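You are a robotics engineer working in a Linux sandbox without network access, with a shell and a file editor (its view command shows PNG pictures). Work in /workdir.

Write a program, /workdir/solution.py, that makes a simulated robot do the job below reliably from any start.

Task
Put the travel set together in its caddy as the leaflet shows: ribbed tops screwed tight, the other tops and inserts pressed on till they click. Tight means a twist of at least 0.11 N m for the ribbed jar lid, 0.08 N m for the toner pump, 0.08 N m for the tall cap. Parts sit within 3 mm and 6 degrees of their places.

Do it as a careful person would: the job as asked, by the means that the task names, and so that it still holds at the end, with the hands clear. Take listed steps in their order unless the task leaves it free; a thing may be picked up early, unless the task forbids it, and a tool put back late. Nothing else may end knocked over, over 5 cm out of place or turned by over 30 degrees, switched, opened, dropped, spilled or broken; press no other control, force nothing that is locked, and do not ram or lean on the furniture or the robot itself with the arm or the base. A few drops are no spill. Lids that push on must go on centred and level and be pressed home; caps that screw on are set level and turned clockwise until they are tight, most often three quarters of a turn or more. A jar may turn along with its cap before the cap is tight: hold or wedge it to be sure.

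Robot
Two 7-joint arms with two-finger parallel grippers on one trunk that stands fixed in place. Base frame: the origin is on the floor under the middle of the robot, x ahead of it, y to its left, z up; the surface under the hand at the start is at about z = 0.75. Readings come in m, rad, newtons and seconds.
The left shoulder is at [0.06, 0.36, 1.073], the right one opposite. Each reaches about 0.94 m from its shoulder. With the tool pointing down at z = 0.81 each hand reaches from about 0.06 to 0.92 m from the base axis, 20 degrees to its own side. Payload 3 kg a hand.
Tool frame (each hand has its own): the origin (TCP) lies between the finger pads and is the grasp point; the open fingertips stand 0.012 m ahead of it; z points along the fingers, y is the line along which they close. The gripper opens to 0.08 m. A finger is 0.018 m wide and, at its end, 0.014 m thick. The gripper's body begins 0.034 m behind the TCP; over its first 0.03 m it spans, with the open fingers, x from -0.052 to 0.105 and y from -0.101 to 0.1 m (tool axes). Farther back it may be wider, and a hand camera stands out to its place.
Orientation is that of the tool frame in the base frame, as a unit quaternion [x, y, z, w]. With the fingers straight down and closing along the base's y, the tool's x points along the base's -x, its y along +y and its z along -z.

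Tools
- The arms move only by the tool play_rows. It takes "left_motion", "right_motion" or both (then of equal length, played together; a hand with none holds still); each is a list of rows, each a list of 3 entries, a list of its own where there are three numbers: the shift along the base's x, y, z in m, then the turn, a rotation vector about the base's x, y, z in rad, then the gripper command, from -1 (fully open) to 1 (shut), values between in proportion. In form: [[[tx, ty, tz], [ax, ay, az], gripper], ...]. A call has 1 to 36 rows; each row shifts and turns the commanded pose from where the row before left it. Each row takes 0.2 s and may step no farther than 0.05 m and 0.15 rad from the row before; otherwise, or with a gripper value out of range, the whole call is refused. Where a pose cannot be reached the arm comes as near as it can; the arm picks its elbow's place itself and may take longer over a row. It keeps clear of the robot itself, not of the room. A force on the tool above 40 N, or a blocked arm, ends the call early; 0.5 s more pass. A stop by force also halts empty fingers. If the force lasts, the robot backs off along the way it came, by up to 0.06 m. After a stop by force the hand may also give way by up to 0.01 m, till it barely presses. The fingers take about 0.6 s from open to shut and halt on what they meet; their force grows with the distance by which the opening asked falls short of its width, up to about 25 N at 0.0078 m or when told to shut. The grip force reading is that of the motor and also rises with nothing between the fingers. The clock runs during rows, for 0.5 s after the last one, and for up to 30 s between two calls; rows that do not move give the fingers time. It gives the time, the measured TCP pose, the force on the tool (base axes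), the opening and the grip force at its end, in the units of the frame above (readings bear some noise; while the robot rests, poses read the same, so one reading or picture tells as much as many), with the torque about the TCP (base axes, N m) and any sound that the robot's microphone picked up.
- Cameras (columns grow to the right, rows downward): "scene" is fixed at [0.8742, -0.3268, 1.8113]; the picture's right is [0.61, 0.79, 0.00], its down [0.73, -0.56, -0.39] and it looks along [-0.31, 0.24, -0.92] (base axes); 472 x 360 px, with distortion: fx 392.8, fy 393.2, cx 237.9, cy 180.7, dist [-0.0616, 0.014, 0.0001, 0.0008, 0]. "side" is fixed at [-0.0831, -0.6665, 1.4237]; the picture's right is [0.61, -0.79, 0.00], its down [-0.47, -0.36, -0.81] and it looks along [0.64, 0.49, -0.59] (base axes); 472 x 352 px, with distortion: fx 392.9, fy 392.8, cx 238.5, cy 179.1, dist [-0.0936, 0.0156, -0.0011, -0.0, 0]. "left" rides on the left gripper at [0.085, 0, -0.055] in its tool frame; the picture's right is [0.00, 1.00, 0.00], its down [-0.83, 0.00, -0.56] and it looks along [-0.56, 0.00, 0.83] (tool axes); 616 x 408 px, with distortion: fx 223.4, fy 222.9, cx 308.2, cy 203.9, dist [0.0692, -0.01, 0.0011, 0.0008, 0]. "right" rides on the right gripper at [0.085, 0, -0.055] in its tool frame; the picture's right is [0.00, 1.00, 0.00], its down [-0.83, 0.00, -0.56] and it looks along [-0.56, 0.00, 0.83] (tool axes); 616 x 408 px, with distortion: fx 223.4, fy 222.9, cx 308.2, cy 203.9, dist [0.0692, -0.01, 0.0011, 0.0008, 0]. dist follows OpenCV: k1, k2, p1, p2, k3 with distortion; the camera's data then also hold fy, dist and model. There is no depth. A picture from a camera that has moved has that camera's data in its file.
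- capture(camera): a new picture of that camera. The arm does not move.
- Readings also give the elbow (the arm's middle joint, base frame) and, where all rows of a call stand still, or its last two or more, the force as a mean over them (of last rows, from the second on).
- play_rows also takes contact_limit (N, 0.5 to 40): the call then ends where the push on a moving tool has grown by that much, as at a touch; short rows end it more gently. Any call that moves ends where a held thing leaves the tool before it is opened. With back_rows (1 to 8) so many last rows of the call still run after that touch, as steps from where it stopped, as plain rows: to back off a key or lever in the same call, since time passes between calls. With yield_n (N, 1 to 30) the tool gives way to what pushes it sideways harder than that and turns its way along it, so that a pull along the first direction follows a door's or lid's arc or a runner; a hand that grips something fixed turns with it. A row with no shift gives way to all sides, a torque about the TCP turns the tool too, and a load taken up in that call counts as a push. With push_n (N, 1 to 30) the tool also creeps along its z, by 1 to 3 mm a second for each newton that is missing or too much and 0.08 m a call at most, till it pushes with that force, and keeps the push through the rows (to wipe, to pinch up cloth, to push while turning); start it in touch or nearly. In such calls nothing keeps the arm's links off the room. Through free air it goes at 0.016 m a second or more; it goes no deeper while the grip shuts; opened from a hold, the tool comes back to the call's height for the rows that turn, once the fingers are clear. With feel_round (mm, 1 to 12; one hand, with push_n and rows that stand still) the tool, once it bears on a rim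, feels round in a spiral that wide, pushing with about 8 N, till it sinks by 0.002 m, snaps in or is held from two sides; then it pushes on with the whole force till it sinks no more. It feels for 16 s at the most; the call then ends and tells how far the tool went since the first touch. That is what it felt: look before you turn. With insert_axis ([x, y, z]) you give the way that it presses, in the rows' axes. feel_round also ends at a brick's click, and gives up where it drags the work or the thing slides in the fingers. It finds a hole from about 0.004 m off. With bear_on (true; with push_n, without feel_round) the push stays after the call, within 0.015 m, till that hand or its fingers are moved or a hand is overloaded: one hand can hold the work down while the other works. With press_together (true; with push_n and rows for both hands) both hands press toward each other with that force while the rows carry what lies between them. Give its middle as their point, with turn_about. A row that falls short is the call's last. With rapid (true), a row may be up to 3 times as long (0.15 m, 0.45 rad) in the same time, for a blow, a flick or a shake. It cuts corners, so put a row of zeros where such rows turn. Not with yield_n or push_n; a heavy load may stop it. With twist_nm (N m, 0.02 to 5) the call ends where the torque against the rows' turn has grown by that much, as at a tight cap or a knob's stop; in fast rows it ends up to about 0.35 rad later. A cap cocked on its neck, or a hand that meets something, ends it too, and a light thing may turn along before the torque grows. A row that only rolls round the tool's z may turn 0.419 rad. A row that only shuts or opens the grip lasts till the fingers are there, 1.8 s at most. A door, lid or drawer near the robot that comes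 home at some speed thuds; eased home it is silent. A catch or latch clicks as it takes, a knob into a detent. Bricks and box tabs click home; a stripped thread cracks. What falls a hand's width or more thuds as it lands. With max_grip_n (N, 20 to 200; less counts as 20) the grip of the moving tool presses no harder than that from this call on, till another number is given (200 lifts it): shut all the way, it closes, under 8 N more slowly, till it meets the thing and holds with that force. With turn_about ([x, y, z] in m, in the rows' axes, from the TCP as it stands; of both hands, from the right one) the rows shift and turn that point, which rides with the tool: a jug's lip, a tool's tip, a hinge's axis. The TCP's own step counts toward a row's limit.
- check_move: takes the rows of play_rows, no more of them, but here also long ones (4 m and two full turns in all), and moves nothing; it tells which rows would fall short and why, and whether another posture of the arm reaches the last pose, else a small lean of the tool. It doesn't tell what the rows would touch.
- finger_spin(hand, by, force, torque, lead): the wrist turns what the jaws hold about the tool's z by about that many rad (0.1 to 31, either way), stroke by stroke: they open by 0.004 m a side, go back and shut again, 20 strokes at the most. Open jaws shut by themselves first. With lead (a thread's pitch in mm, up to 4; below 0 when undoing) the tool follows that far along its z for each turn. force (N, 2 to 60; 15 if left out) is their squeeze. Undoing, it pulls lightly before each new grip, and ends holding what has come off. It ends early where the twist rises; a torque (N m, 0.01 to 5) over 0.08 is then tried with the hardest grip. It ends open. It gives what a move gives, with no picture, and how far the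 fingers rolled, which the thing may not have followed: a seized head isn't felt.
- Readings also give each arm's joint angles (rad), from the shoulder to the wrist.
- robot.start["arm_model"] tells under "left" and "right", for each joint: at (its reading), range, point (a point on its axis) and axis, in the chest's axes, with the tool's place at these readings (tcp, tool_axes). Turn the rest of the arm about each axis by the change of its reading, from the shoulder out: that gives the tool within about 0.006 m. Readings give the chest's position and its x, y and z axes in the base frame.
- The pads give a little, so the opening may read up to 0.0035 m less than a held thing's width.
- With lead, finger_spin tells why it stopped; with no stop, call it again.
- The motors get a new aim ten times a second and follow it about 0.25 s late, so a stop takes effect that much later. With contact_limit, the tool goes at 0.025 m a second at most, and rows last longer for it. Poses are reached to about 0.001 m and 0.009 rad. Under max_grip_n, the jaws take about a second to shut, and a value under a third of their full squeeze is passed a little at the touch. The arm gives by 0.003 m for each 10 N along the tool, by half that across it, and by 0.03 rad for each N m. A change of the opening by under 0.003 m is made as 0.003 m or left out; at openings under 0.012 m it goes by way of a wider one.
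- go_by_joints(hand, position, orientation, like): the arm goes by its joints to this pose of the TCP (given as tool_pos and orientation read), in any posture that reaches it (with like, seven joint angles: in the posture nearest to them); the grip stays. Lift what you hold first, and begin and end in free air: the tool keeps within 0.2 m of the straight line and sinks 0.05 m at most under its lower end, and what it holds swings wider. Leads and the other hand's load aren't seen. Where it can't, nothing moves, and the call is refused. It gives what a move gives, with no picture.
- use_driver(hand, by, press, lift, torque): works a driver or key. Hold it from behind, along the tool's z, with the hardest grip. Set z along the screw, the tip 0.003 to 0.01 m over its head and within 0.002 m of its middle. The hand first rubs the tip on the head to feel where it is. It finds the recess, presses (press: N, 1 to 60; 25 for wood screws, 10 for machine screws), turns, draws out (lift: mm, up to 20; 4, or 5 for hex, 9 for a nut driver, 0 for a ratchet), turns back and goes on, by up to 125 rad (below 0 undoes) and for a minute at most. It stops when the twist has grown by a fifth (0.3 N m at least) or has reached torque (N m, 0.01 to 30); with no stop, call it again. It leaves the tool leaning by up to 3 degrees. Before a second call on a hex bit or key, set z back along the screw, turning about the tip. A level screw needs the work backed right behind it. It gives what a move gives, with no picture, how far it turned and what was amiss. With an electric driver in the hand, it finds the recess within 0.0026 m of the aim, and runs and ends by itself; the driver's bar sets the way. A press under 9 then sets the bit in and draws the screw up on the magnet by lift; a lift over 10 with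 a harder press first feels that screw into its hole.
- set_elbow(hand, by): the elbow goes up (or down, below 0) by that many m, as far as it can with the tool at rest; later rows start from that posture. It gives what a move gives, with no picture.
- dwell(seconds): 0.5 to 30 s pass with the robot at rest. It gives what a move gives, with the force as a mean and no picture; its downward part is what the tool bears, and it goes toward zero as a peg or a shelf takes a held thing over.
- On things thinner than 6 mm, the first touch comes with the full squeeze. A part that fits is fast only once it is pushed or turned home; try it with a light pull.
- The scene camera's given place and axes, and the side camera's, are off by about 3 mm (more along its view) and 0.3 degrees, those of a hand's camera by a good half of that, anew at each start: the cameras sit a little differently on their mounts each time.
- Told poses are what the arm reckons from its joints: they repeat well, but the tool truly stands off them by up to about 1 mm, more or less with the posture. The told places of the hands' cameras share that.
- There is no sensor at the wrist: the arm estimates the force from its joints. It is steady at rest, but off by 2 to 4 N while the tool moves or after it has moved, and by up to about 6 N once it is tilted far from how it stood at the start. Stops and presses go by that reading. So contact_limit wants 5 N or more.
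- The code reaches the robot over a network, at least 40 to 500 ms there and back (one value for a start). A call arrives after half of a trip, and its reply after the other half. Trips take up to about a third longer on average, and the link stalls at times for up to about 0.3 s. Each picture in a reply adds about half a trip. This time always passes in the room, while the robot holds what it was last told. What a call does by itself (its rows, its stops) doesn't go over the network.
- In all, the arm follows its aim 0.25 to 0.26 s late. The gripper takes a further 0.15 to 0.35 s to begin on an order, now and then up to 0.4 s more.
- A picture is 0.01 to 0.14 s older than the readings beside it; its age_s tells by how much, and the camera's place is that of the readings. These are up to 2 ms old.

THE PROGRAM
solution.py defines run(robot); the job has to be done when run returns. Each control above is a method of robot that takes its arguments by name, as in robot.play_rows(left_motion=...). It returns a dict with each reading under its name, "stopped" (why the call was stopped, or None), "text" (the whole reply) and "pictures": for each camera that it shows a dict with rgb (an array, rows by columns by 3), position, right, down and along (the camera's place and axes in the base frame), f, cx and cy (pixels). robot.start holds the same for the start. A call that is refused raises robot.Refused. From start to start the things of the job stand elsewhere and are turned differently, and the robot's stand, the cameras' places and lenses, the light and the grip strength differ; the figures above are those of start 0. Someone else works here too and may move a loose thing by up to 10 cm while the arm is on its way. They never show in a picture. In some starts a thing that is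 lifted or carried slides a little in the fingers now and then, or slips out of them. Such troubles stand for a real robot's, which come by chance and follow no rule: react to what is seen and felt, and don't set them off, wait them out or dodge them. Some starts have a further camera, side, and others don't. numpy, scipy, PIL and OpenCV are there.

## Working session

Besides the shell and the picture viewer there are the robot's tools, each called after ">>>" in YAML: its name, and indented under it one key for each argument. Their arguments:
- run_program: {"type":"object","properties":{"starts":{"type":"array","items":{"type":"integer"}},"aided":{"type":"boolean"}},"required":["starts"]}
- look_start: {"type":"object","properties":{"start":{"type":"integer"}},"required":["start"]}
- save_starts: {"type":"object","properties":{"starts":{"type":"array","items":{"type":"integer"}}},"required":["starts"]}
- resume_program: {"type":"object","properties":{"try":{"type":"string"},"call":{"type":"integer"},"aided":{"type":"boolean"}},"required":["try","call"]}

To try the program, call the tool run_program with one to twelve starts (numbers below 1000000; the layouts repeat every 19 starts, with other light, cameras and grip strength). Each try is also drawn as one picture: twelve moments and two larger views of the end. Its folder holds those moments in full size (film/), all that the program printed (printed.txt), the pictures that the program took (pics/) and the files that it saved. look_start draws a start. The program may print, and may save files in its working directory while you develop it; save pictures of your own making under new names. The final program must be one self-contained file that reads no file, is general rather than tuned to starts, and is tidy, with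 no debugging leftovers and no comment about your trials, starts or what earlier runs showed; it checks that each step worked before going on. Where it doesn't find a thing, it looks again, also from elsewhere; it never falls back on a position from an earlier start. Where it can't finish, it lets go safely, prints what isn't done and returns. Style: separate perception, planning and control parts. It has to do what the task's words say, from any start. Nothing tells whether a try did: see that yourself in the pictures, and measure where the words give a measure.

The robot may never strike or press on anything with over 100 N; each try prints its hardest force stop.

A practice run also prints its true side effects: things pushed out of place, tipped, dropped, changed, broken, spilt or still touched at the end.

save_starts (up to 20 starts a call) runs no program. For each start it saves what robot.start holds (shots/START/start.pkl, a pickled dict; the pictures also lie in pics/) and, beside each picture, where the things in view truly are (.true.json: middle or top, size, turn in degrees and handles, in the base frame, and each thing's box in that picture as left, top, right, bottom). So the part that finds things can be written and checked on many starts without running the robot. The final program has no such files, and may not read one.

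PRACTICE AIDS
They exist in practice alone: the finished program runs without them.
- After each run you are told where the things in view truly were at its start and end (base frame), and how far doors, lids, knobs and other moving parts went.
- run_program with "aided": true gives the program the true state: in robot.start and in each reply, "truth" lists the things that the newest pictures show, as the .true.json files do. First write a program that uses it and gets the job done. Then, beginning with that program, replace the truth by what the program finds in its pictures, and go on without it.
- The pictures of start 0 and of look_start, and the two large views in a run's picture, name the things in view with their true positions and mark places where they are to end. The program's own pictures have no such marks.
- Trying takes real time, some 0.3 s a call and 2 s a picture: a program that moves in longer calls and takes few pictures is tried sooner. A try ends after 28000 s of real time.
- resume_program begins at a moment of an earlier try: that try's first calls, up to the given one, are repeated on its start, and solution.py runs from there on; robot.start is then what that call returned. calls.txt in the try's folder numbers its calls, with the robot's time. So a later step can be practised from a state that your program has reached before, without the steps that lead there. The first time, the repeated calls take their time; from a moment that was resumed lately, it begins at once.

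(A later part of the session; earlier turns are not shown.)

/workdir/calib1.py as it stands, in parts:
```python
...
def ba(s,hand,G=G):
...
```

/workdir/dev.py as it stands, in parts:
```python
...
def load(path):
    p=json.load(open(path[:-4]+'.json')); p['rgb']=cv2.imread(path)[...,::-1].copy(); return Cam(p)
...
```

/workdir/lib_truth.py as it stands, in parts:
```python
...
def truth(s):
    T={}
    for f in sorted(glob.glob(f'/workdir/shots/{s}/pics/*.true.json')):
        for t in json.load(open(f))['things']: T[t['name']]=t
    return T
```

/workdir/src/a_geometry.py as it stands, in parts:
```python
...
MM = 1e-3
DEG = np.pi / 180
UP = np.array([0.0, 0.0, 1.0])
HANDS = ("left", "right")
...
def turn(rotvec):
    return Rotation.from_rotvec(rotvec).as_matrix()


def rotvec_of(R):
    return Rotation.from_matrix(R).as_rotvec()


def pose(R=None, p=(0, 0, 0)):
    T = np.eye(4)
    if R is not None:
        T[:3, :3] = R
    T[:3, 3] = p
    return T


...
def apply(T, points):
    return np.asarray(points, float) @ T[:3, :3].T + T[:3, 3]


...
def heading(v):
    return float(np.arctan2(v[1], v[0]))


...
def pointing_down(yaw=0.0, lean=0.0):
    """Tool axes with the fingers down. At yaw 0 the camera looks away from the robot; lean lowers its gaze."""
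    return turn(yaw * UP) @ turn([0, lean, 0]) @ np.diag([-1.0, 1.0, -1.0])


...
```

```bash
cd /workdir; cat src/a_geometry.py src/b1_shapes.py src/c1_camera.py src/d1_kinematics.py
```

```text
"""Puts the travel set together in its caddy.

The file has five parts: geometry, the models of the parts, perception, planning and control.
Poses are 4 x 4 matrices in the base frame. A part's origin is the middle of its foot and its z axis points to its top.
"""
import itertools
from dataclasses import dataclass, field

import cv2
import numpy as np
from scipy.spatial.transform import Rotation

cv2.setNumThreads(1)

# ======================================================================================================================
# Geometry
# ======================================================================================================================

MM = 1e-3
DEG = np.pi / 180
UP = np.array([0.0, 0.0, 1.0])
HANDS = ("left", "right")


def unit(v):
    v = np.asarray(v, float)
    return v / np.maximum(np.linalg.norm(v, axis=-1, keepdims=True), 1e-12)


def turn(rotvec):
    return Rotation.from_rotvec(rotvec).as_matrix()


def rotvec_of(R):
    return Rotation.from_matrix(R).as_rotvec()


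def pose(R=None, p=(0, 0, 0)):
    T = np.eye(4)
    if R is not None:
        T[:3, :3] = R
    T[:3, 3] = p
    return T


def inverse(T):
    return pose(T[:3, :3].T, -T[:3, :3].T @ T[:3, 3])


def apply(T, points):
    return np.asarray(points, float) @ T[:3, :3].T + T[:3, 3]


def shifted(T, by):
    return pose(T[:3, :3], T[:3, 3] + by)


def raised(T, by):
    return shifted(T, by * UP)


def turned_about(T, rotvec, pivot):
    R = turn(rotvec)
    return pose(R @ T[:3, :3], R @ (T[:3, 3] - pivot) + pivot)


def swing(a, b):
    """The smallest rotation vector that takes direction a to direction b."""
    axis = np.cross(a, b)
    if np.linalg.norm(axis) < 1e-9 and np.dot(a, b) < 0:
        return np.pi * unit(np.cross(a, [0.3, 0.5, 0.8]))
    return unit(axis) * np.arctan2(np.linalg.norm(axis), np.dot(a, b))


def angle_between(a, b):
    return float(np.arccos(np.clip(np.dot(unit(a), unit(b)), -1, 1)))


def heading(v):
    return float(np.arctan2(v[1], v[0]))


def level(angle):
    return np.array([np.cos(angle), np.sin(angle), 0.0])


def wrapped(angle, period=2 * np.pi):
    return (angle + period / 2) % period - period / 2


def pointing_down(yaw=0.0, lean=0.0):
    """Tool axes with the fingers down. At yaw 0 the camera looks away from the robot; lean lowers its gaze."""
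    return turn(yaw * UP) @ turn([0, lean, 0]) @ np.diag([-1.0, 1.0, -1.0])


def blend(A, B, t):
    """The pose a fraction t of the way from A to B."""
    return pose(turn(t * rotvec_of(B[:3, :3] @ A[:3, :3].T)) @ A[:3, :3], A[:3, 3] + t * (B[:3, 3] - A[:3, 3]))


def box_distance(points, low, high):
    """Signed distance of points to an axis-parallel box."""
    d = np.maximum(low - points, points - high)
    return np.linalg.norm(np.maximum(d, 0), axis=-1) + np.minimum(d.max(-1), 0)


# ======================================================================================================================
# Models of the parts
# ======================================================================================================================


class Lathe:
    """A profile of (radius, height) in mm, swept round the z axis, or round a rectangular core for a square body.

    The profile runs from the underside up the outside to the top. A hollow lathe only lends its rims as edges.
    """

    CELL = 0.25 * MM
    BORDER = 6 * MM

    def __init__(self, profile, core=(0, 0), centre=(0, 0), hollow=False):
        self.profile = np.array(profile, float) * MM
        self.core, self.centre, self.hollow = np.array(core) * MM, np.array(centre) * MM, hollow
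        steps = np.diff(self.profile, axis=0)
        self.lengths = np.linalg.norm(steps, axis=1)
        self.normals = unit(np.c_[steps[:, 1], -steps[:, 0]])
        self.radius = self.profile[:, 0].max()
        self._field = None

    def perimeter(self, radius, spacing):
        """Points on the core and outward directions, about evenly spaced round a section of that radius."""
        count = max(3, int(round(np.pi / 2 * radius / spacing)))
        bases, ways = [], []
        for quarter in range(4):
            angles = (quarter + (np.arange(count) + 0.5) / count) * np.pi / 2
            arc = np.c_[np.cos(angles), np.sin(angles)]
            corner, following = self.core * np.sign(arc[0]), self.core * np.sign([-arc[0, 1], arc[0, 0]])
            flat = int(round(np.linalg.norm(following - corner) / spacing))
            bases += [np.tile(corner, (count, 1)), corner + np.outer((np.arange(flat) + 0.5) / max(flat, 1), following - corner)]
            ways += [arc, np.tile(level((quarter + 1) * np.pi / 2)[:2], (flat, 1))]
        return np.vstack(bases) + self.centre, np.vstack(ways)

    def distance(self, points):
        """Signed distance of points to the solid."""
        low = self.profile[:, 1].min() - self.BORDER
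        if self._field is None:
            r, z = np.meshgrid(np.arange(0, self.radius + self.BORDER, self.CELL),
                               np.arange(low, self.profile[:, 1].max() + self.BORDER, self.CELL), indexing="ij")
            outline = (np.vstack([self.profile, self.profile[::-1] * [-1, 1]]) / MM).astype(np.float32)
            inside = [cv2.pointPolygonTest(outline, (a, b), True) for a, b in zip(r.ravel() / MM, z.ravel() / MM)]
            self._field = -MM * np.array(inside, np.float32).reshape(r.shape)
        x = np.maximum(np.abs(points[..., 0] - self.centre[0]) - self.core[0], 0)
        y = np.maximum(np.abs(points[..., 1] - self.centre[1]) - self.core[1], 0)
        i, j = np.sqrt(x * x + y * y) / self.CELL, (points[..., 2] - low) / self.CELL
        ci, cj = np.minimum(i, self._field.shape[0] - 1), np.clip(j, 0, self._field.shape[1] - 1)
        return self._field[(ci + 0.5).astype(int), (cj + 0.5).astype(int)] + np.hypot(i - ci, j - cj) * self.CELL

    def surface(self, spacing):
        """Points on the surface, their normals and the area that each stands for."""
        points, normals, areas = [], [], []
        for a, b, normal, length in zip(self.profile[:-1], self.profile[1:], self.normals, self.lengths):
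            rows = max(1, int(round(length / spacing)))
            for r, z in a + np.outer((np.arange(rows) + 0.5) / rows, b - a):
                bases, ways = self.perimeter(r, spacing)
                points.append(np.c_[bases + r * ways, np.full(len(ways), z)])
                normals.append(np.c_[normal[0] * ways, np.full(len(ways), normal[1])])
                areas.append(np.full(len(ways), (2 * np.pi * r + 4 * self.core.sum()) * length / rows / len(ways)))
        return np.vstack(points), np.vstack(normals), np.concatenate(areas)

    def rims(self, spacing):
        """For the points round each corner of the profile: place, tangent, normals of both faces, convex, sharp."""
        rows = []
        for (r, z), before, after in zip(self.profile[1:-1], self.normals[:-1], self.normals[1:]):
            bases, ways = self.perimeter(r, spacing)
            ones = np.ones(len(ways))
            rows.append(np.c_[bases + r * ways, z * ones, -ways[:, 1], ways[:, 0], 0 * ones,
                              before[0] * ways, before[1] * ones, after[0] * ways, after[1] * ones,
                              (before[0] * after[1] > before[1] * after[0]) * ones, (before @ after < 0.6) * ones])
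        return np.vstack(rows)

    def limbs(self, eye, spacing):
        """Place, tangent and normal of points where the sight from the eye grazes the outer wall."""
        rows = []
        for a, b, (out, up), length in zip(self.profile[:-1], self.profile[1:], self.normals, self.lengths):
            if out < 0.1 or self.hollow:
                continue
            count = max(1, int(round(length / spacing)))
            line = a + np.outer((np.arange(count) + 0.5) / count, b - a)
            for side in (-1, 1):
                base, way = self.centre, None
                for _ in range(3 if self.core.any() else 1):
                    sight = eye[:2] - base
                    cosine = (out * a[0] - up * (eye[2] - a[1])) / (out * np.hypot(*sight) + 1e-9)
                    way = level(heading(sight) + side * np.arccos(cosine))[:2] if abs(cosine) < 1 else None
                    if way is None:
                        break
                    base = self.centre + self.core * np.sign(way)
                if way is not None:
                    rows.append(np.c_[base + line[:, :1] * way, line[:, 1],
                                      np.tile([*(-up * way), out, *(out * way), up], (count, 1))])
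        return rows


class Shape:
    """A body made of lathes."""

    def __init__(self, *lathes, spacing=2.5 * MM):
        self.lathes, self.spacing = lathes, spacing
        self.solids = [lathe for lathe in lathes if not lathe.hollow]
        self.height = max(lathe.profile[:, 1].max() for lathe in self.solids)
        self.half_width = max(lathe.radius + lathe.core.max() for lathe in self.solids)
        self.radius = max(lathe.radius + np.linalg.norm(lathe.core) for lathe in self.solids)
        self.square = self.solids[0].core.any()
        self.middle = np.array([0, 0, self.height / 2])
        self.reach = np.hypot(self.radius, self.height / 2)
        self.rims = np.vstack([lathe.rims(spacing) for lathe in lathes])
        points, normals, areas = map(np.concatenate, zip(*(lathe.surface(1.6 * spacing) for lathe in self.solids)))
        outer = self.distance(points + 0.8 * MM * normals) > 0.3 * MM
        self.points, self.normals, self.areas = points[outer], normals[outer], areas[outer]
        self.cloud = np.vstack([self.rims[self.rims[:, 12] > 0, :3], self.points])

    def distance(self, points):
        return np.min([lathe.distance(points) for lathe in self.solids], axis=0)

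    def hides(self, points, eye, margin=-0.2 * MM, step=1.0 * MM, skip=0.8 * MM):
        """Which points the body hides from the eye (all in its own frame)."""
        ways = unit(eye - points)
        along = ((self.middle - points) * ways).sum(1)
        spare = (self.reach + 2 * MM) ** 2 - ((self.middle - points) ** 2).sum(1) + along ** 2
        half = np.sqrt(np.maximum(spare, 0))
        near = np.flatnonzero((spare > 0) & (along + half > skip))
        hidden = np.zeros(len(points), bool)
        if len(near):
            first = np.maximum(along - half, skip)[near, None]
            fractions = np.linspace(0, 1, int(np.clip(1.5 * self.reach / step, 8, 40))) ** 1.5
            reach = first + ((along + half)[near, None] - first) * fractions
            hidden[near] = (self.distance(points[near, None] + reach[..., None] * ways[near, None]) < margin).any(1)
        return hidden

    def edges(self, eye, clear=False):
        """The edges seen from the eye: places, tangents, outward normals, and which are outlines, not creases."""
        place, tangent, before, after = (self.rims[:, i:i + 3] for i in (0, 3, 6, 9))
        sight = eye - place
        faces_before, faces_after = (before * sight).sum(1) > 0, (after * sight).sum(1) > 0
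        outline = (faces_before != faces_after) & (self.rims[:, 12] > 0)
        crease = (self.rims[:, 13] > 0) & (self.rims[:, 12] > 0) & faces_before & faces_after
        keep = outline | crease
        rows = np.vstack([np.c_[place, tangent, unit(before + after)][keep]]
                         + [limb for lathe in self.lathes for limb in lathe.limbs(eye, self.spacing)])
        is_outline = np.r_[outline[keep], np.ones(len(rows) - keep.sum(), bool)]
        seen = ~self.hides(rows[:, :3], eye)
        return rows[seen, :3], rows[seen, 3:6], rows[seen, 6:], is_outline[seen]


# ======================================================================================================================
# Perception
# ======================================================================================================================

CAMERA_MOUNT = pose(turn([0, -0.5972, 0]) @ turn([0, 0, np.pi / 2]), [0.085, 0, -0.055])


class View:
    """One picture of a hand's camera, with the pose of the tool when it was taken."""

    def __init__(self, picture, hand, opening, mount=CAMERA_MOUNT):
        self.rgb = picture["rgb"]
        self.hand, self.opening = hand, opening
        u, _, v = np.linalg.svd(np.array([picture["right"], picture["down"], picture["along"]], float).T)
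        self.tool = pose(u @ v, picture["position"]) @ inverse(CAMERA_MOUNT)
        self.mount = mount
        self.focal = np.array([picture["f"], picture.get("fy", picture["f"])])
        self.centre = np.array([picture["cx"], picture["cy"]])
        self.distortion = np.array(picture.get("dist", np.zeros(5)), float)
        self.gain = np.ones(3, np.float32)

    @property
    def camera(self):
        return self.tool @ self.mount

    @property
    def eye(self):
        return self.camera[:3, 3]

    def pixels(self, local):
        """Pixels of points given in the camera's frame; points far outside the view come out far outside, too."""
        depth = np.maximum(local[..., 2], 1e-3)
        x, y = local[..., 0] / depth, local[..., 1] / depth
        k1, k2, p1, p2, k3 = self.distortion
        r2 = np.minimum(x * x + y * y, 3.0)
        radial = 1 + r2 * (k1 + r2 * (k2 + r2 * k3))
        bent = [x * radial + 2 * p1 * x * y + p2 * (r2 + 2 * x * x), y * radial + p1 * (r2 + 2 * y * y) + 2 * p2 * x * y]
        return np.clip(np.stack(bent, -1) * self.focal + self.centre, -3e3, 3e3)

    def project(self, points):
        return self.pixels(apply(inverse(self.camera), points))

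    def rays(self, pixels):
        matrix = np.array([[self.focal[0], 0, self.centre[0]], [0, self.focal[1], self.centre[1]], [0, 0, 1]])
        flat = cv2.undistortPointsIter(np.asarray(pixels, float).reshape(-1, 1, 2), matrix, self.distortion, None, None,
                                       (cv2.TERM_CRITERIA_COUNT, 20, 0)).reshape(-1, 2)
        return unit(np.c_[flat, np.ones(len(flat))] @ self.camera[:3, :3].T)

    def framed(self, pixels, border=3):
        rows, columns = self.rgb.shape[:2]
        u, v = pixels[..., 0], pixels[..., 1]
        return (u > border) & (u < columns - border) & (v > border + 3) & (v < rows - border)


def sample(image, pixels):
    """The image's values at the pixels, interpolated."""
    flat = pixels.reshape(-1, 2).astype(np.float32)
    spare = -len(flat) % 256
    grid = np.vstack([flat, np.zeros((spare + 256 * (len(flat) == 0), 2), np.float32)]).reshape(-1, 256, 2)
    values = cv2.remap(image, grid, None, cv2.INTER_LINEAR, borderMode=cv2.BORDER_REPLICATE)
    return values.reshape((-1,) + image.shape[2:])[:len(flat)].reshape(pixels.shape[:-1] + image.shape[2:])


def edge_profiles(image, pixels, normals, reach):
    """Offsets along the normals, the pixels there, and the relative contrast of an edge at each."""
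    offsets = np.arange(-reach - 1, reach + 1.01, 0.5)
    lines = pixels[:, None] + offsets[:, None] * normals[:, None]
    aside = (normals[:, ::-1] * [1, -1])[:, None]
    values = (sample(image, lines - aside) + sample(image, lines) + sample(image, lines + aside)) / 3
    slope = values[:, 4:] + values[:, 3:-1] - values[:, 1:-3] - values[:, :-4]
    scale = values.mean(1, keepdims=True)
    scale = 0.5 * scale + 0.5 * scale.mean(2, keepdims=True) + 12
    return offsets[2:-2], lines[:, 2:-2], np.sqrt(((slope / scale) ** 2).mean(2)) / 3


def edge_peaks(offsets, contrast):
    """The contrast where it has a local peak (else 0), and the peaks' offsets to a fraction of a pixel."""
    left, middle, right = contrast[:, :-2], contrast[:, 1:-1], contrast[:, 2:]
    peak = (middle >= left) & (middle > right)
    shift = 0.25 * (right - left) / np.maximum(2 * middle - left - right, 1e-6)
    return np.where(peak, middle, 0), offsets[1:-1] + np.where(peak, shift, 0)


class Kinematics:
    """Forward and inverse kinematics of one arm, for many postures at once."""

    REST = np.array([0.0, 0.2, 0.0, 2.0, 0.0, 1.0, -0.785])
    REST_PULL = np.array([0.3, 0.2, 1.0, 0.1, 0.3, 0.1, 0.05])

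    def __init__(self, model, chest):
        self.at = np.array(model["at"])
        self.low, self.high = np.array(model["range"]).T
        self.points = apply(chest, model["point"])
        self.axes = unit(np.array(model["axis"]) @ chest[:3, :3].T)
        u, _, v = np.linalg.svd(np.array(model["tool_axes"]).T)
        self.tool = chest @ pose(u @ v, model["tcp"])
        self.skews = np.cross(np.eye(3)[None], self.axes[:, None])

    def forward(self, q):
        """For postures q (n x 7): points on the joints' axes, the axes, the tool's axes and its place."""
        q = np.atleast_2d(q) - self.at
        R, t = np.tile(np.eye(3), (len(q), 1, 1)), np.zeros((len(q), 3))
        points, axes = [], []
        for j, K in enumerate(self.skews):
            points.append(R @ self.points[j] + t)
            axes.append(R @ self.axes[j])
            angle = q[:, j, None, None]
            R = R @ (np.eye(3) + np.sin(angle) * K + (1 - np.cos(angle)) * (K @ K))
            t = points[-1] - R @ self.points[j]
        return np.stack(points, 1), np.stack(axes, 1), R @ self.tool[:3, :3], R @ self.tool[:3, 3] + t

    def solve(self, goals, seeds, settle=True, rounds=40):
        """Postures near the seeds that reach the goals, and which of them do.

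        With settle they also move toward a relaxed posture; without it they change as little as they can, as the
        arm's own controller does.
        """
        q = np.array(np.atleast_2d(seeds), float)
        goals = np.broadcast_to(goals, (len(q), 4, 4))
        for i in range(rounds + 1):
            points, axes, R, p = self.forward(q)
            error = np.c_[goals[:, :3, 3] - p, 0.3 * rotvec_of(goals[:, :3, :3] @ R.transpose(0, 2, 1))]
            size = np.linalg.norm(error, axis=1)
            settling = settle and i < rounds - 6
            if i == rounds or (size.max() < 2e-4 and not settling):
                return q, size < 1e-3
            J = np.concatenate([np.cross(axes, p[:, None] - points), 0.3 * axes], 2).transpose(0, 2, 1)
            damping = (1e-5 + 0.02 * size[:, None, None]) * np.eye(6)
            solver = J.transpose(0, 2, 1) @ np.linalg.inv(J @ J.transpose(0, 2, 1) + damping)
            free = np.zeros_like(q)
            if settling:
                free = self.REST_PULL * (self.REST - q) * 0.4
                free += 1.5 * (np.maximum(self.low + 0.4 - q, 0) - np.maximum(q - self.high + 0.4, 0))
            step = free + (solver @ (error - (J @ free[..., None])[..., 0])[..., None])[..., 0]
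            step /= np.maximum(1, np.abs(step).max(1, keepdims=True) / 0.5)
            q = np.clip(q + step, self.low, self.high)

    def slack(self, q):
        """How far each posture is from its nearest joint limit."""
        return np.minimum(q - self.low, self.high - q).min(-1)

    def postures(self, goal, current):
        """Distinct relaxed postures that reach the goal."""
        seeds = [current]
        for elbow, wrist in itertools.product((-1.0, 0.0, 1.0), (-2.6, -0.8, 1.0)):
            seeds.append([-elbow, -0.3 * abs(elbow), elbow, 2.2, 0.6 * elbow, 1.0, wrist])
        q, reached = self.solve(goal, seeds)
        found = []
        for one in q[reached]:
            if all(np.abs(one - other).max() > 0.3 for other in found):
                found.append(one)
        return found
```

```bash
cd /workdir; cat base.py dev.py data.py calib1.py lib_truth.py mk.sh
```

```text
import numpy as np, cv2, pickle
from scipy.spatial.transform import Rotation as Rot
class Cam:
    def __init__(s,p):
        s.rgb=p.get('rgb'); s.pos=np.array(p['position'],float)
        R=np.array([p['right'],p['down'],p['along']],float); u,_,v=np.linalg.svd(R); s.R=u@v
        s.K=np.array([[p['f'],0,p['cx']],[0,p.get('fy',p['f']),p['cy']],[0,0,1.]]); s.dist=np.array(p.get('dist',np.zeros(5)),float)
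    def project(s,P):
        P=np.asarray(P,float); q=(P.reshape(-1,3)-s.pos)@s.R.T
        uv,_=cv2.projectPoints(q,np.zeros(3),np.zeros(3),s.K,s.dist); return uv.reshape(P.shape[:-1]+(2,))
    def ray(s,uv):
        uv=np.asarray(uv,float); n=cv2.undistortPointsIter(uv.reshape(-1,1,2),s.K,s.dist,None,None,(3,30,1e-9)).reshape(-1,2)
        d=np.c_[n,np.ones(len(n))]@s.R; d/=np.linalg.norm(d,axis=1)[:,None]; return d.reshape(uv.shape[:-1]+(3,))
    def onz(s,uv,z):
        d=s.ray(uv); return s.pos+d*((z-s.pos[2])/d[...,2])[...,None]
DOWN=Rot.from_quat([0,1,0,0])
def ori(yaw=0,pitch=0):
    return Rot.from_euler('z',yaw,degrees=True)*Rot.from_euler('y',pitch,degrees=True)*DOWN
class Arm:
    def __init__(s,robot,hand):
        s.r=robot; s.h=hand; s.g=-1; s.take(robot.start)
    def take(s,o):
        s.o=o; s.p=np.array(o[s.h+'_tool_pos']); s.R=Rot.from_quat(o[s.h+'_orientation']); return o
    def rows(s,p,R,g,step=0.04,rstep=0.14):
        d=np.array(p)-s.p; w=(R*s.R.inv()).as_rotvec()
        n=max(1,int(np.ceil(max(np.linalg.norm(d)/step,np.linalg.norm(w)/rstep))))
        return [[list(map(float,d/n)),list(map(float,w/n)),g] for _ in range(n)]
    def go(s,p=None,R=None,g=None,step=0.04,rstep=0.14,**kw):
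        p=s.p if p is None else p; R=s.R if R is None else R
        if g is not None: s.g=g
        rows=s.rows(p,R,s.g,step,rstep)
        for i in range(0,len(rows),36):
            o=s.take(s.r.play_rows(**{s.h+'_motion':rows[i:i+36]},**kw))
            if o['stopped']: print('stopped',o['stopped']); break
        return o
    def look_from(s,cpos,R):
        return s.go(np.array(cpos)-R.apply([0.085,0,-0.055]),R)
def tri(obs):
    A=np.zeros((3,3));b=np.zeros(3)
    for c,uv in obs:
        r=c.ray(uv);M=np.eye(3)-np.outer(r,r);A+=M;b+=M@c.pos
    return np.linalg.solve(A,b)
from base import *
import json,glob
def load(path):
    p=json.load(open(path[:-4]+'.json')); p['rgb']=cv2.imread(path)[...,::-1].copy(); return Cam(p)
def save(path,rgb): cv2.imwrite(path,np.ascontiguousarray(rgb[...,::-1]))
def sheet(ims,n,path):
    h=max(i.shape[0] for i in ims); w=max(i.shape[1] for i in ims); m=(len(ims)+n-1)//n
    out=np.zeros((m*h,n*w,3),np.uint8)
    for k,i in enumerate(ims): out[k//n*h:k//n*h+i.shape[0],k%n*w:k%n*w+i.shape[1]]=i
    save(path,out)
def virt(c,P,half,size=300,up=(0,0,1),gain=1.0):
    """rectified crop looking at P, half-width in m at P"""
    P=np.array(P,float); z=P-c.pos; D=np.linalg.norm(z); z/=D
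    x=np.cross(z,up); 
    if np.linalg.norm(x)<1e-3: x=np.cross(z,[1,0,0])
    x/=np.linalg.norm(x); y=np.cross(z,x)
    g=(np.arange(size)+.5)/size*2-1; X,Y=np.meshgrid(g*half,g*half)
    uv=c.project(P+X[...,None]*x+Y[...,None]*y).astype(np.float32)
    return cv2.convertScaleAbs(cv2.remap(c.rgb,uv[...,0],uv[...,1],cv2.INTER_CUBIC),alpha=gain)
def planeview(c,O,ex,ey,xr,yr,ppm=4,grid=10,gain=1.5):
    """resample on the plane O+x*ex+y*ey (mm ranges), y up, with ticks"""
    xs=np.arange(xr[0]*ppm,xr[1]*ppm)/ppm; ys=np.arange(yr[1]*ppm,yr[0]*ppm,-1)/ppm
    X,Y=np.meshgrid(xs,ys); uv=c.project(np.array(O)+X[...,None]*np.array(ex)/1000+Y[...,None]*np.array(ey)/1000).astype(np.float32)
    im=cv2.convertScaleAbs(cv2.remap(c.rgb,uv[...,0],uv[...,1],cv2.INTER_CUBIC),alpha=gain); ov=im.copy()
    for x in range(int(np.ceil(xr[0]/grid))*grid,xr[1],grid):
        u=int((x-xr[0])*ppm); cv2.line(ov,(u,0),(u,im.shape[0]),(255,255,0),1)
        if x%(2*grid)==0: cv2.putText(im,str(x),(u+1,10),0,0.35,(255,255,0),1); cv2.putText(ov,str(x),(u+1,10),0,0.35,(255,255,0),1)
    for y in range(int(np.ceil(yr[0]/grid))*grid,yr[1],grid):
        v=int((yr[1]-y)*ppm); cv2.line(ov,(0,v),(im.shape[1],v),(255,255,0),1)
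        if y%(2*grid)==0: cv2.putText(im,str(y),(0,v-1),0,0.35,(255,255,0),1); cv2.putText(ov,str(y),(0,v-1),0,0.35,(255,255,0),1)
    return cv2.addWeighted(im,0.75,ov,0.25,0)
def ortho(c,z=0.753,xr=(0.1,1.0),yr=(-0.75,0.65),res=0.002):
    xs=np.arange(xr[1],xr[0],-res); ys=np.arange(yr[1],yr[0],-res); Y,X=np.meshgrid(ys,xs)
    P=np.stack([X,Y,X*0+z],-1); q=(P-c.pos)@c.R.T; ok=(q[...,2]>0.02)&(np.hypot(q[...,0],q[...,1])<1.7*q[...,2])
    uv=c.project(P).astype(np.float32); uv[~ok]=-10
    return cv2.remap(c.rgb,uv[...,0],uv[...,1],cv2.INTER_LINEAR)
import pickle,glob,os
STARTS=[0,2,3,4,5,7,9,10,11,12,13,14,15,16,17,18,20,25,27]
def caps(s):
    f=glob.glob(f'/workdir/runs/00[67]_start{s}/log.pkl')[0]
    return [e[1:] for e in pickle.load(open(f,'rb')) if e[0]=='cap']
# bundle adjustment of the mount on the caddy's edges (development only)
import sys
exec(''.join(open(f'/workdir/src/{n}.py').read() for n in ('a_geometry','b1_shapes','c1_camera')))
from data import *
from lib_truth import truth
from scipy.optimize import least_squares
np.set_printoptions(linewidth=200,suppress=True,precision=2)
def caddy(g):
    W=lambda r,c,core=0: Lathe([(r,3),(r,24),(r+3,24)][::1],core=(core,core),centre=c,hollow=True)
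    L=[Lathe([(0,0),(4,0),(4,24),(0,24)],core=(101,64))]
    for (x,y,r,c) in g: L.append(W(r,(x,y),c))
    return L
G=np.array([(-68,34,7,12),(0,34,18.5,0),(68,34,20,0),(-68,-34,9,16),(0,-34,11,0),(68,-34,13,0)],float)
def wellpts(G):
    P=[];Tn=[];I=[]
    for k,(x,y,r,c) in enumerate(G):
        l=Lathe([(r,0),(r,1)],core=(c,c),centre=(x,y)); b,w=l.perimeter(G0[k,2]*MM,2.5*MM) if 0 else Lathe([(r,0),(r,1)],core=(G0[k,3],)*2).perimeter(G0[k,2]*MM,2.5*MM)
        b=b*(c/G0[k,3] if c else 1)+[x*MM,y*MM]
        P.append(np.c_[b+r*MM*w,np.full(len(w),24*MM)]); Tn.append(np.c_[w,0*w[:,0]]); I+= [k]*len(w)
    return np.vstack(P),np.vstack(Tn),np.array(I)
G0=G.copy()
def measure(v,T,G,reach):
    P,Nn,I=wellpts(G); W=apply(T,P); Nw=Nn@T[:3,:3].T; uv=v.project(W); t=unit(v.project(W+0.1*MM*np.cross(UP,Nw))-uv); n=t[:,::-1]*[1,-1]
    ok=v.framed(uv,10)&((uv[:,1]<250)|((abs(uv[:,0]-308)<75)&(uv[:,1]<370)))
    off,_,c=edge_profiles(v.rgb.astype(np.float32),uv,n,reach); pk,at=edge_peaks(off,c); j=(pk*np.exp(-0.5*(at/reach*1.5)**2)).argmax(1); i=np.arange(len(j))
    ok&=pk[i,j]>0.05
    near=((v.eye-W)*Nw).sum(1)/np.linalg.norm(v.eye-W,axis=1)
    return ok,uv+at[i,j,None]*n,n,near
def ba(s,hand,G=G):
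    V=[View(p,h,o[h+'_width']) for h,tag,o,p in caps(s) if h==hand and tag=='calib' and o[h+'_width']>0.07]
    t=truth(s%19)['travel caddy']; T0=pose(turn(t['yaw']*DEG*UP),[*t['centre'][:2],0.75])
    def unpack(x): return CAMERA_MOUNT@pose(turn(x[3:6]*MM),x[:3]*MM), pose(turn(x[9:12]*MM)@T0[:3,:3],T0[:3,3]+x[6:9]*MM)
    x=np.zeros(12); P=wellpts(G)[0]
    for reach in (10,8,5,3,2,2):
        M,T=unpack(x)
        for v in V: v.mount=M
        ms=[measure(v,T,G,reach) for v in V]
        def f(x):
            M,T=unpack(x); r=[]
            for v,(ok,q,n,near) in zip(V,ms):
                v.mount=M; r.append(((v.project(apply(T,P[ok]))-q[ok])*n[ok]).sum(1))
            return np.r_[np.concatenate(r),x[:3]/3,x[3:6]/3,x[6:9]/5,x[9:11]/1.5]
        r=least_squares(f,x,loss='soft_l1',f_scale=max(0.3,reach/6)); x=r.x
    return x,V,ms,unpack(x),np.median(np.abs(r.fun))
if __name__=='__main__':
  for it in range(2):
    R=[]
    for s in STARTS[:9]:
        for h in HANDS:
            x,V,ms,(M,T),e=ba(s,h,G); R.append((V,ms,M,T))
            if it==1: print(s,h,len(V),x,round(e,2))
    def f(y):
        g=G0.copy(); g[:,:3]=y[:18].reshape(6,3); g[[0,3],3]=y[18:20]; P,Nn,_=wellpts(g); r=[]
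        for V,ms,M,T in R:
            for v,(ok,q,n,near) in zip(V,ms):
                v.mount=M; Q=P-Nn*MM*(y[20]*near+y[21]*np.abs(near))[:,None]*0
                r.append(((v.project(apply(T,Q[ok]))-q[ok])*n[ok]).sum(1))
        return np.concatenate(r)
    y=least_squares(f,np.r_[G[:,:3].ravel(),G[[0,3],3],0,0],loss='soft_l1',f_scale=0.3).x
    G=G0.copy(); G[:,:3]=y[:18].reshape(6,3); G[[0,3],3]=y[18:20]; print(G)
import json,glob
def truth(s):
    T={}
    for f in sorted(glob.glob(f'/workdir/shots/{s}/pics/*.true.json')):
        for t in json.load(open(f))['things']: T[t['name']]=t
    return T
#!/bin/bash
cat "$@" > solution.py
```

View /workdir/start0/pics/000_left.png

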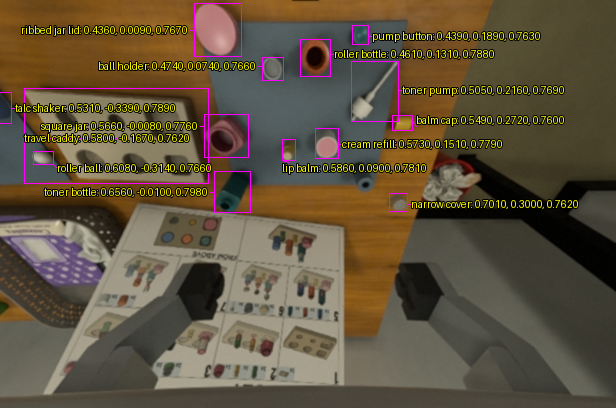

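```bash
cd /workdir; python3 -c "
from lib_truth import *
for k,v in truth(0).items(): print(k,{a:b for a,b in v.items() if a not in ('name','box')})
"; ls runs runs/003_start0/pics tmp | head -120; cat e5.py
```

```text
travel caddy {'centre': [0.58, -0.167, 0.762], 'size': [0.21, 0.136, 0.024], 'yaw': -92.0, 'tilt': 0, 'foot_top_z': [0.75, 0.774]}
square jar {'centre': [0.566, -0.008, 0.776], 'size': [0.048, 0.048, 0.041], 'yaw': -147.0, 'tilt': 0, 'foot_top_z': [0.756, 0.797]}
cream refill {'centre': [0.573, 0.151, 0.779], 'size': [0.033, 0.033, 0.047], 'yaw': 156.0, 'tilt': 0, 'foot_top_z': [0.756, 0.803]}
toner bottle {'centre': [0.656, -0.01, 0.798], 'size': [0.036, 0.036, 0.084], 'yaw': 145.0, 'tilt': 0, 'foot_top_z': [0.756, 0.84]}
lip balm {'centre': [0.586, 0.09, 0.781], 'size': [0.02, 0.02, 0.05], 'yaw': -67.0, 'tilt': 0, 'foot_top_z': [0.756, 0.806]}
roller bottle {'centre': [0.461, 0.131, 0.788], 'size': [0.035, 0.035, 0.065], 'yaw': -28.0, 'tilt': 0, 'foot_top_z': [0.756, 0.821]}
roller ball {'centre': [0.608, -0.314, 0.766], 'size': [0.02, 0.02, 0.02], 'yaw': -21.0, 'tilt': 0, 'foot_top_z': [0.756, 0.776]}
talc shaker {'centre': [0.531, -0.339, 0.789], 'size': [0.038, 0.038, 0.066], 'yaw': 40.0, 'tilt': 0, 'foot_top_z': [0.756, 0.822]}
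brush handle {'centre': [0.602, -0.412, 0.783], 'size': [0.024, 0.024, 0.054], 'yaw': 142.0, 'tilt': 0, 'foot_top_z': [0.756, 0.81]}
ribbed jar lid {'centre': [0.436, 0.009, 0.767], 'size': [0.048, 0.048, 0.023], 'yaw': -159.0, 'tilt': 0, 'foot_top_z': [0.756, 0.779]}
toner pump {'centre': [0.505, 0.216, 0.769], 'size': [0.027, 0.027, 0.089], 'yaw': 147.0, 'tilt': 90, 'foot_top_z': [0.756, 0.783]}
pump button {'centre': [0.439, 0.189, 0.763], 'size': [0.018, 0.018, 0.014], 'yaw': 26.0, 'tilt': 0, 'foot_top_z': [0.756, 0.77]}
narrow cover {'centre': [0.701, 0.3, 0.762], 'size': [0.027, 0.027, 0.025], 'yaw': -89.0, 'tilt': 0, 'foot_top_z': [0.75, 0.775]}
balm cap {'centre': [0.549, 0.272, 0.76], 'size': [0.021, 0.021, 0.023], 'yaw': 1.0, 'tilt': 89, 'foot_top_z': [0.747, 0.773]}
ball holder {'centre': [0.474, 0.074, 0.766], 'size': [0.026, 0.026, 0.02], 'yaw': 3.0, 'tilt': 0, 'foot_top_z': [0.756, 0.776]}
tall cap {'centre': [0.457, -0.315, 0.772], 'size': [0.035, 0.035, 0.037], 'yaw': -173.0, 'tilt': 15, 'foot_top_z': [0.75, 0.795]}
runs:
002_start0
003_start0
004_start0
004_start13
004_start4
005_start0
006_start0
006_start1
006_start10
006_start11
006_start2
006_start3
006_start4
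006_start5
006_start6
006_start7
006_start8
006_start9
007_start12
007_start13
007_start14
007_start15
007_start16
007_start17
007_start18
007_start20
007_start25
007_start27

runs/003_start0/pics:
000_left.json
000_left.png
000_right.json
000_right.png
000_scene.json
000_scene.png
000_side.json
000_side.png
002_left.json
002_left.png
004_left.json
004_left.png
007_left.json
007_left.png
009_left.json
009_left.png
012_left.json
012_left.png
018_right.json
018_right.png
020_right.json
020_right.png
024_right.json
024_right.png
031_left.json
031_left.png
033_left.json
033_left.png
036_left.json
036_left.png
038_left.json
038_left.png
041_left.json
041_left.png
046_right.json
046_right.png
048_right.json
048_right.png
050_right.json
050_right.png
053_right.json
053_right.png
055_right.json
055_right.png

tmp:
a.png
b.png
e.py
m0.png
m1.png

import pickle
def run(robot):
    o=robot.start; chest=pose(np.array(o['chest axes']).T,o['chest position'])
    K={h:Kinematics(o['arm_model'][h],chest) for h in HANDS}; log=[]
    st={'o':o}
    def tool(h): return pose(Rotation.from_quat(st['o'][h+'_orientation']).as_matrix(),st['o'][h+'_tool_pos'])
    def go(h,T):
        q0=np.array(st['o'][h+'_joint angles']); c=K[h].postures(T,q0)
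        if not c: print('no ik',T[:3,3]); return False
        q=min(c,key=lambda q:np.abs(q-q0).max()+6*max(0,0.25-K[h].slack(q))+0.5*abs(q[2])); t=st['o']['time_s']
        try: st['o']=robot.go_by_joints(hand=h,position=T[:3,3].tolist(),orientation=Rotation.from_matrix(T[:3,:3]).as_quat().tolist(),like=q.tolist())
        except robot.Refused as e: print('refused',e); return False
        o=st['o']; log.append(('go',h,q0,q,T,t,o))
        if o['stopped']: print(o['stopped'])
        return True
    def cap(h,tag):
        o=robot.capture(camera=h); p=o['pictures'][h]; log.append(('cap',h,tag,st['o'],p)); return p
    def cam(c,R): return pose(R,np.array(c)-R@[0.085,0,-0.055])
    def grip(h,g):
        st['o']=robot.play_rows(**{h+'_motion':[[[0,0,0],[0,0,0],g]]})
    Q=pointing_down(0,20*DEG); mats={}
    X,Y=np.meshgrid(np.arange(0.15,0.9,0.005),np.arange(-0.7,0.6,0.005),indexing='ij')
    for h,sg in zip(HANDS,(1,-1)):
        go(h,cam([0.38,-0.04+sg*0.28,1.17],Q)); p=cap(h,'over')
        R=np.array([p['right'],p['down'],p['along']]); Km=np.array([[p['f'],0,p['cx']],[0,p['fy'],p['cy']],[0,0,1]])
        uv=cv2.projectPoints((np.stack([X,Y,X*0+0.756],-1).reshape(-1,3)-p['position'])@R.T,np.zeros(3),np.zeros(3),Km,p['dist'])[0].reshape(X.shape+(2,)).astype(np.float32)
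        im=np.log(cv2.remap(cv2.GaussianBlur(p['rgb'],(0,0),1),uv[...,0],uv[...,1],cv2.INTER_LINEAR).astype(np.float32)+2)
        br=im[...,2]-im[...,0]; s=cv2.blur(((br>0.08)&(br<0.8)).astype(np.float32),(54,48))*(Y*sg>0.0)
        i=np.unravel_index(s.argmax(),s.shape); mats[h]=np.array([X[i],Y[i],0.75])
    cad=np.array(o['truth'][0]['centre']); cad[2]=0.75
    P=np.array([t['centre'] for t in o['truth'][1:]]); mats['left']=np.r_[P[P[:,1]>cad[1],:2].mean(0),0.75]; mats['right']=mats['left']-[0,0.56,0]
    go('right',pose(pointing_down(),[0.42,-0.58,1.06]))
    for h,sg in zip(HANDS,(1,-1)):
        for dx,dy,z,yaw,lean in ((-0.10,0.13,0.24,-20,10),(0.07,0.10,0.25,0,30),(0.07,-0.10,0.25,0,30),(-0.10,-0.10,0.24,10,10),(-0.06,-0.26,0.24,0,15)):
            c=mats[h]+[dx,sg*dy,z]; c[0]=max(c[0],0.25)
            if go(h,cam(c,pointing_down(sg*yaw*DEG,lean*DEG))): cap(h,'survey')
        if o['truth'][0]['centre'][0]>0.45 and CALIB:
            for yaw in (-110,-40,30,100):
                if go(h,pose(pointing_down(yaw*DEG),cad+[-0.02,0,0.115])): cap(h,'calib')
            go(h,pose(pointing_down(0),cad+[0.0,0,0.2])); cap(h,'calib')
            for g in (0,0.7):
                grip(h,g); cap(h,'calib')
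            grip(h,-1)
        go(h,pose(pointing_down(),[0.42,sg*0.58,1.06]))
    pickle.dump(log,open('log.pkl','wb'))
```

```bash
cd /workdir; cat e4.py; cat runs/005_start0/printed.txt | head -40; ls runs/005_start0 runs/005_start0/film
```

```text
def run(robot):
    L=Arm(robot,'left'); R=Arm(robot,'right'); log=[]
    T={t['name']:np.array(t['centre']) for t in robot.start['truth']}
    T.update({'sifter':[0.488,-0.463,0.762],'brush head':[0.494,-0.531,0.768],'talc cap':[0.569,-0.486,0.764],'wide cover':[0.532,-0.603,0.764]})
    def show(A,B,name,yaw,z,sg,w):
        g0=1-2*(w+16)/80
        p=np.array(T[name],float); Q=ori(yaw,0)
        A.go(np.r_[p[:2],0.92],Q,g=g0); A.go(np.r_[p[:2],z],step=0.025)
        A.go(g=1,max_grip_n=20); o=A.go(); print(name,o[A.h+'_width'],o[A.h+'_grasp_force'],o['stopped'])
        A.go(np.r_[p[:2],0.95]); S=np.array([0.45,0.0+sg*0.1,1.08])
        A.go(S,ori(-sg*90,0))
        for zc,pitch in ((-0.015,-35),(-0.10,-65)):
            B.look_from(S+[0,-sg*0.15,zc],ori(sg*90,pitch)); o=robot.capture(camera=B.h); log.append((name,A.h,B.o,o['pictures'][B.h]))
        B.look_from(S+[0,-sg*0.2,-0.015],ori(sg*90,-35))
        A.go(np.r_[p[:2],0.95],Q); A.go(np.r_[p[:2],z+0.001],step=0.025); A.go(g=g0); A.go(np.r_[p[:2],0.92])
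    R.go(np.array([0.45,-0.25,1.1]),ori(90,-40))
    for n,yaw,z,w in (('lip balm',0,0.792,20),('square jar',33,0.785,48),('toner bottle',-35,0.82,36),('pump button',111,0.772,18),('ball holder',-90,0.776,26),('ribbed jar lid',20,0.777,48),('narrow cover',0,0.772,27)):
        show(L,R,n,yaw,z,1,w)
    R.go(np.array([0.45,-0.4,1.1]),ori(0,0)); L.go(np.array([0.45,0.3,1.1]),ori(0,0)); L.go(np.array([0.45,0.25,1.1]),ori(-90,-40))
    for n,yaw,z,w in (('sifter',0,0.771,33),('brush head',0,0.772,33),('brush handle',0,0.795,24),('talc cap',20,0.772,38),('tall cap',0,0.787,40)):
        show(R,L,n,yaw,z,-1,w)
    pickle.dump(log,open('log.pkl','wb'))
lip balm 0.019 17.7 None
stopped stopped in row 10 (right hand): the force on the tool passed its limit at 40 N (the readings are from after the stop) (hand on the other arm); the commanded pose is now the measured one
stopped stopped in row 3 (left hand): the force on the tool passed its limit at 40 N (the readings are from after the stop); the commanded pose is now the measured one
square jar 0.0 19.6 None
stopped stopped in row 6 (right hand): the force on the tool passed its limit at 58 N (the readings are from after the stop) (hand on the other arm); the commanded pose is now the measured one
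stopped stopped in row 4 (right hand): the force on the tool passed its limit at 40 N (the readings are from after the stop) (hand on the other arm); the commanded pose is now the measured one
toner bottle 0.0 16.6 None
stopped stopped in row 5 (right hand): the force on the tool passed its limit at 40 N (the readings are from after the stop); the commanded pose is now the measured one
pump button 0.0171 16.7 None
ball holder 0.0258 19.2 None
ribbed jar lid 0.0 0.1 None
stopped stopped in row 8 (left hand): the force on the tool passed its limit at 44 N (the readings are from after the stop) (hand on the other arm); the commanded pose is now the measured one
stopped stopped in row 3 (left hand): the force on the tool passed its limit at 57 N (the readings are from after the stop) (hand on the other arm); the commanded pose is now the measured one
stopped stopped in row 3 (right hand): the force on the tool passed its limit at 50 N (the readings are from after the stop) (hand on the other arm); the commanded pose is now the measured one
narrow cover 0.0266 18.8 None
sifter 0.0308 19.5 None
brush head 0.0304 19.7 None
brush handle 0.0236 19.9 None
talc cap 0.0369 20.0 None
tall cap 0.0353 17.8 None
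runs/005_start0:
calls.txt
film
film.png
log.pkl
pics
printed.txt
solution.py

runs/005_start0/film:
00_0s.png
01_15s.png
02_40s.png
03_57s.png
04_83s.png
05_102s.png
06_133s.png
07_156s.png
08_199s.png
09_234s.png
10_294s.png
11_342s.png
```

```bash
cd /workdir; cat > /tmp/t.py <<'E'
import sys; sys.argv=['x']
exec(open('/workdir/calib1.py').read().split("if __name__")[0])
for h in HANDS:
    x,V,ms,(M,T),e=ba(0,h,G); print(h,x,T[:3,3]*1000,heading(T[:3,0])/DEG,e)
E
python3 /tmp/t.py; python3 - <<'E'
import pickle
L=pickle.load(open('/workdir/runs/006_start0/log.pkl','rb'))
print(L[0][-1]['text'])
E
```

```text
left [ -0.26   1.02  -0.1   -1.85  -3.01  12.28  -0.39   0.48  -2.18  -4.98   0.73 -19.01] [ 579.61 -166.52  747.82] -93.08918185438198 0.39856735854924125
right [ -0.54   0.    -4.14  -5.2    0.56   4.34  -0.86   0.62  -0.47  -5.08  -0.25 -12.  ] [ 579.14 -166.38  749.53] -92.68749388588517 0.42065172012981883
time_s: 1.5
left_tool_pos: [0.4407, 0.2401, 1.0894]
left_orientation: [0.0, 0.985, -0.001, -0.172]
left_wrist_force: [1.2, -0.8, 0.3]
left_torque: [0.19, 0.11, -0.09]
left_width: 0.0802
left_grasp_force: 0.0
left_joint angles: [0.192, -0.255, 0.063, 2.258, 0.103, 1.475, 0.223]
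left_elbow: [0.0589, 0.3551, 1.4]
right_tool_pos: [0.4848, -0.398, 1.1007]
right_orientation: [-0.001, 1.0, 0.0, 0.0]
right_wrist_force: [-0.4, 0.6, 1.8]
right_torque: [-0.07, 0.02, 0.06]
right_width: 0.0802
right_grasp_force: 0.0
right_joint angles: [-0.086, -0.389, -0.003, 2.4, -0.002, 1.133, -0.089]
right_elbow: [0.016, -0.3559, 1.3969]
chest position: [-0.0003, -0.0, 1.0732]
chest axes: [[1.0, 0.0001, 0.0002], [-0.0001, 1.0, 0.0], [-0.0002, 0.0, 1.0]]
```

```bash
cd /workdir; cat > xp.py <<'E'
import pickle
class A:
    def __init__(s,robot,h):
        s.r=robot; s.h=h; s.g=-1; s.take(robot.start); s.c=s.T.copy()
    def take(s,o):
        s.o=o; h=s.h; s.T=pose(Rotation.from_quat(o[h+'_orientation']).as_matrix(),o[h+'_tool_pos']); s.F=np.array(o[h+'_wrist_force']); s.M=np.array(o[h+'_torque']); s.w=o[h+'_width']; return o
    def extra(s):
        return ' | '.join(l for l in s.o['text'].split('\n') if not l.startswith(('left_','right_','chest','time_s','left joints','right joints')))
    def say(s,tag):
        print('%s t=%.0f p=%s cz=%.1f yaw=%.1f F=%s Mz=%.2f w=%.1f %s'%(tag,s.o['time_s'],np.round(s.T[:3,3]*1000,1),s.c[2,3]*1000,heading(-s.T[:3,0])/DEG,s.F,s.M[2],s.w*1000,s.extra()))
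    def play(s,rows,**kw):
        o=s.take(s.r.play_rows(**{s.h+'_motion':rows},**kw))
        if o['stopped'] or 'push_n' in kw or 'yield_n' in kw: s.c=s.T.copy()
        return o
    def go(s,p=None,R=None,g=None,step=0.045,rstep=0.14,hold=0,**kw):
        G=pose(s.c[:3,:3] if R is None else R,s.c[:3,3] if p is None else p)
        if g is not None: s.g=g
        d=G[:3,3]-s.c[:3,3]; w=rotvec_of(G[:3,:3]@s.c[:3,:3].T); n=max(1,int(np.ceil(max(np.linalg.norm(d)/step,np.linalg.norm(w)/rstep))))
        rows=[[(d/n).tolist(),(w/n).tolist(),s.g]]*n+[[[0,0,0],[0,0,0],s.g]]*hold; s.c=G
        for i in range(0,len(rows),36):
            o=s.play(rows[i:i+36],**kw)
            if o['stopped']: s.say('STOP'); break
        return o
    def by(s,d,**kw): return s.go(s.c[:3,3]+np.array(d)*MM,**kw)
    def open(s,w): return s.go(g=max(-1,1-2*w/80))
    def pick(s,p,z,yaw,w,lean=0,grip=20,up=0.93):
        s.go([p[0],p[1],up],pointing_down(yaw*DEG,lean*DEG),g=max(-1,1-2*(w+16)/80)); s.go([p[0],p[1],z],step=0.03)
        s.go(g=1,max_grip_n=grip); s.go(); s.say('picked'); s.go([p[0],p[1],up])
    def profile(s,tag,n,step=1.0,fmax=15):
        s.go(hold=2); F0=s.F[2]; out=[]
        for i in range(n):
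            s.by([0,0,-step],hold=2); out.append('%.1f:%.1f%s'%(s.T[2,3]*1000,s.F[2]-F0,('['+s.extra()+']') if 'ound' in s.extra() else ''))
            if s.F[2]-F0>fmax or s.o['stopped']: break
        print(tag,' '.join(out)); s.say('  end')
    def leave(s,w,up=0.93):
        s.open(w+12); s.go([*s.c[:2,3],up])
CAD=pose(turn(-92.4*DEG*UP),[0.5794,-0.1665,0.75])
def well(x,y): return apply(CAD,[x*MM,y*MM,0])
W=dict(toner=well(-68,34),roller=well(0,34),talc=well(68,34),jar=well(-68,-34),balm=well(0,-34),brush=well(68,-34))
E
cat > e6.py <<'E'
def run(robot):
    L=A(robot,'left'); R=A(robot,'right')
    T={t['name']:np.array(t['centre']) for t in robot.start['truth']}
    T.update({'sifter':[0.488,-0.463,0.762],'brush head':[0.494,-0.531,0.768],'talc cap':[0.569,-0.486,0.764],'wide cover':[0.532,-0.603,0.764]})
    def put(X,w,z,yaw,tag,n=12,fmax=12,step=1.0,up=0.93):
        X.go([*W[w][:2],up],pointing_down(yaw*DEG)); X.go([*W[w][:2],z],step=0.02); X.profile(tag,n,step,fmax)
    R.go([0.42,-0.58,1.06])
    L.pick(T['lip balm'],0.786,0,20); put(L,'balm',0.786,0,'balm in well (foot 30 under tcp)'); L.leave(20)
    L.pick(T['square jar'],0.792,33,48); put(L,'jar',0.792,-2.4,'jar in well (foot 36 under)'); L.leave(48)
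    L.pick(T['cream refill'],0.806,0,33); put(L,'jar',0.815,-2.4,'refill in jar (foot 50 under)',n=18,fmax=25); L.leave(33)
    L.pick(T['ribbed jar lid'],0.775,20,48); put(L,'jar',0.82,40,'lid on jar (foot 19 under)',n=22,fmax=8)
    for k in range(5):
        L.play([[[0,0,0],[0,0,-0.1],1]]*5,push_n=5,twist_nm=0.2); L.say('turn')
    L.leave(48)
    L.go([0.42,0.4,1.06],pointing_down())
    R.take(L.o)
    R.pick(T['brush handle'],0.796,0,24); put(R,'brush',0.796,0,'handle in well (foot 40 under)'); R.leave(24)
    R.pick(T['brush head'],0.770,0,31); put(R,'brush',0.826,0,'head on handle (foot 14 under)',n=25,fmax=28); R.leave(31)
    R.pick(T['wide cover'],0.770,0,32); put(R,'brush',0.836,0,'cover on head (foot 20 under)',n=25,fmax=28); R.leave(32)
    R.pick(T['talc shaker'],0.802,0,38); put(R,'talc',0.802,0,'talc in well (foot 46 under)'); R.leave(38)
    R.pick(T['sifter'],0.775,0,31); put(R,'talc',0.842,0,'sifter (foot 19 under)',n=25,fmax=28); R.leave(31)
    R.pick(T['talc cap'],0.772,20,37); put(R,'talc',0.842,0,'talc cap (foot 16 under)',n=25,fmax=28); R.leave(37)
    robot.capture(camera='right'); robot.capture(camera='scene')
E
./mk.sh src/a_geometry.py xp.py e6.py
```

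```text
(no output)
```

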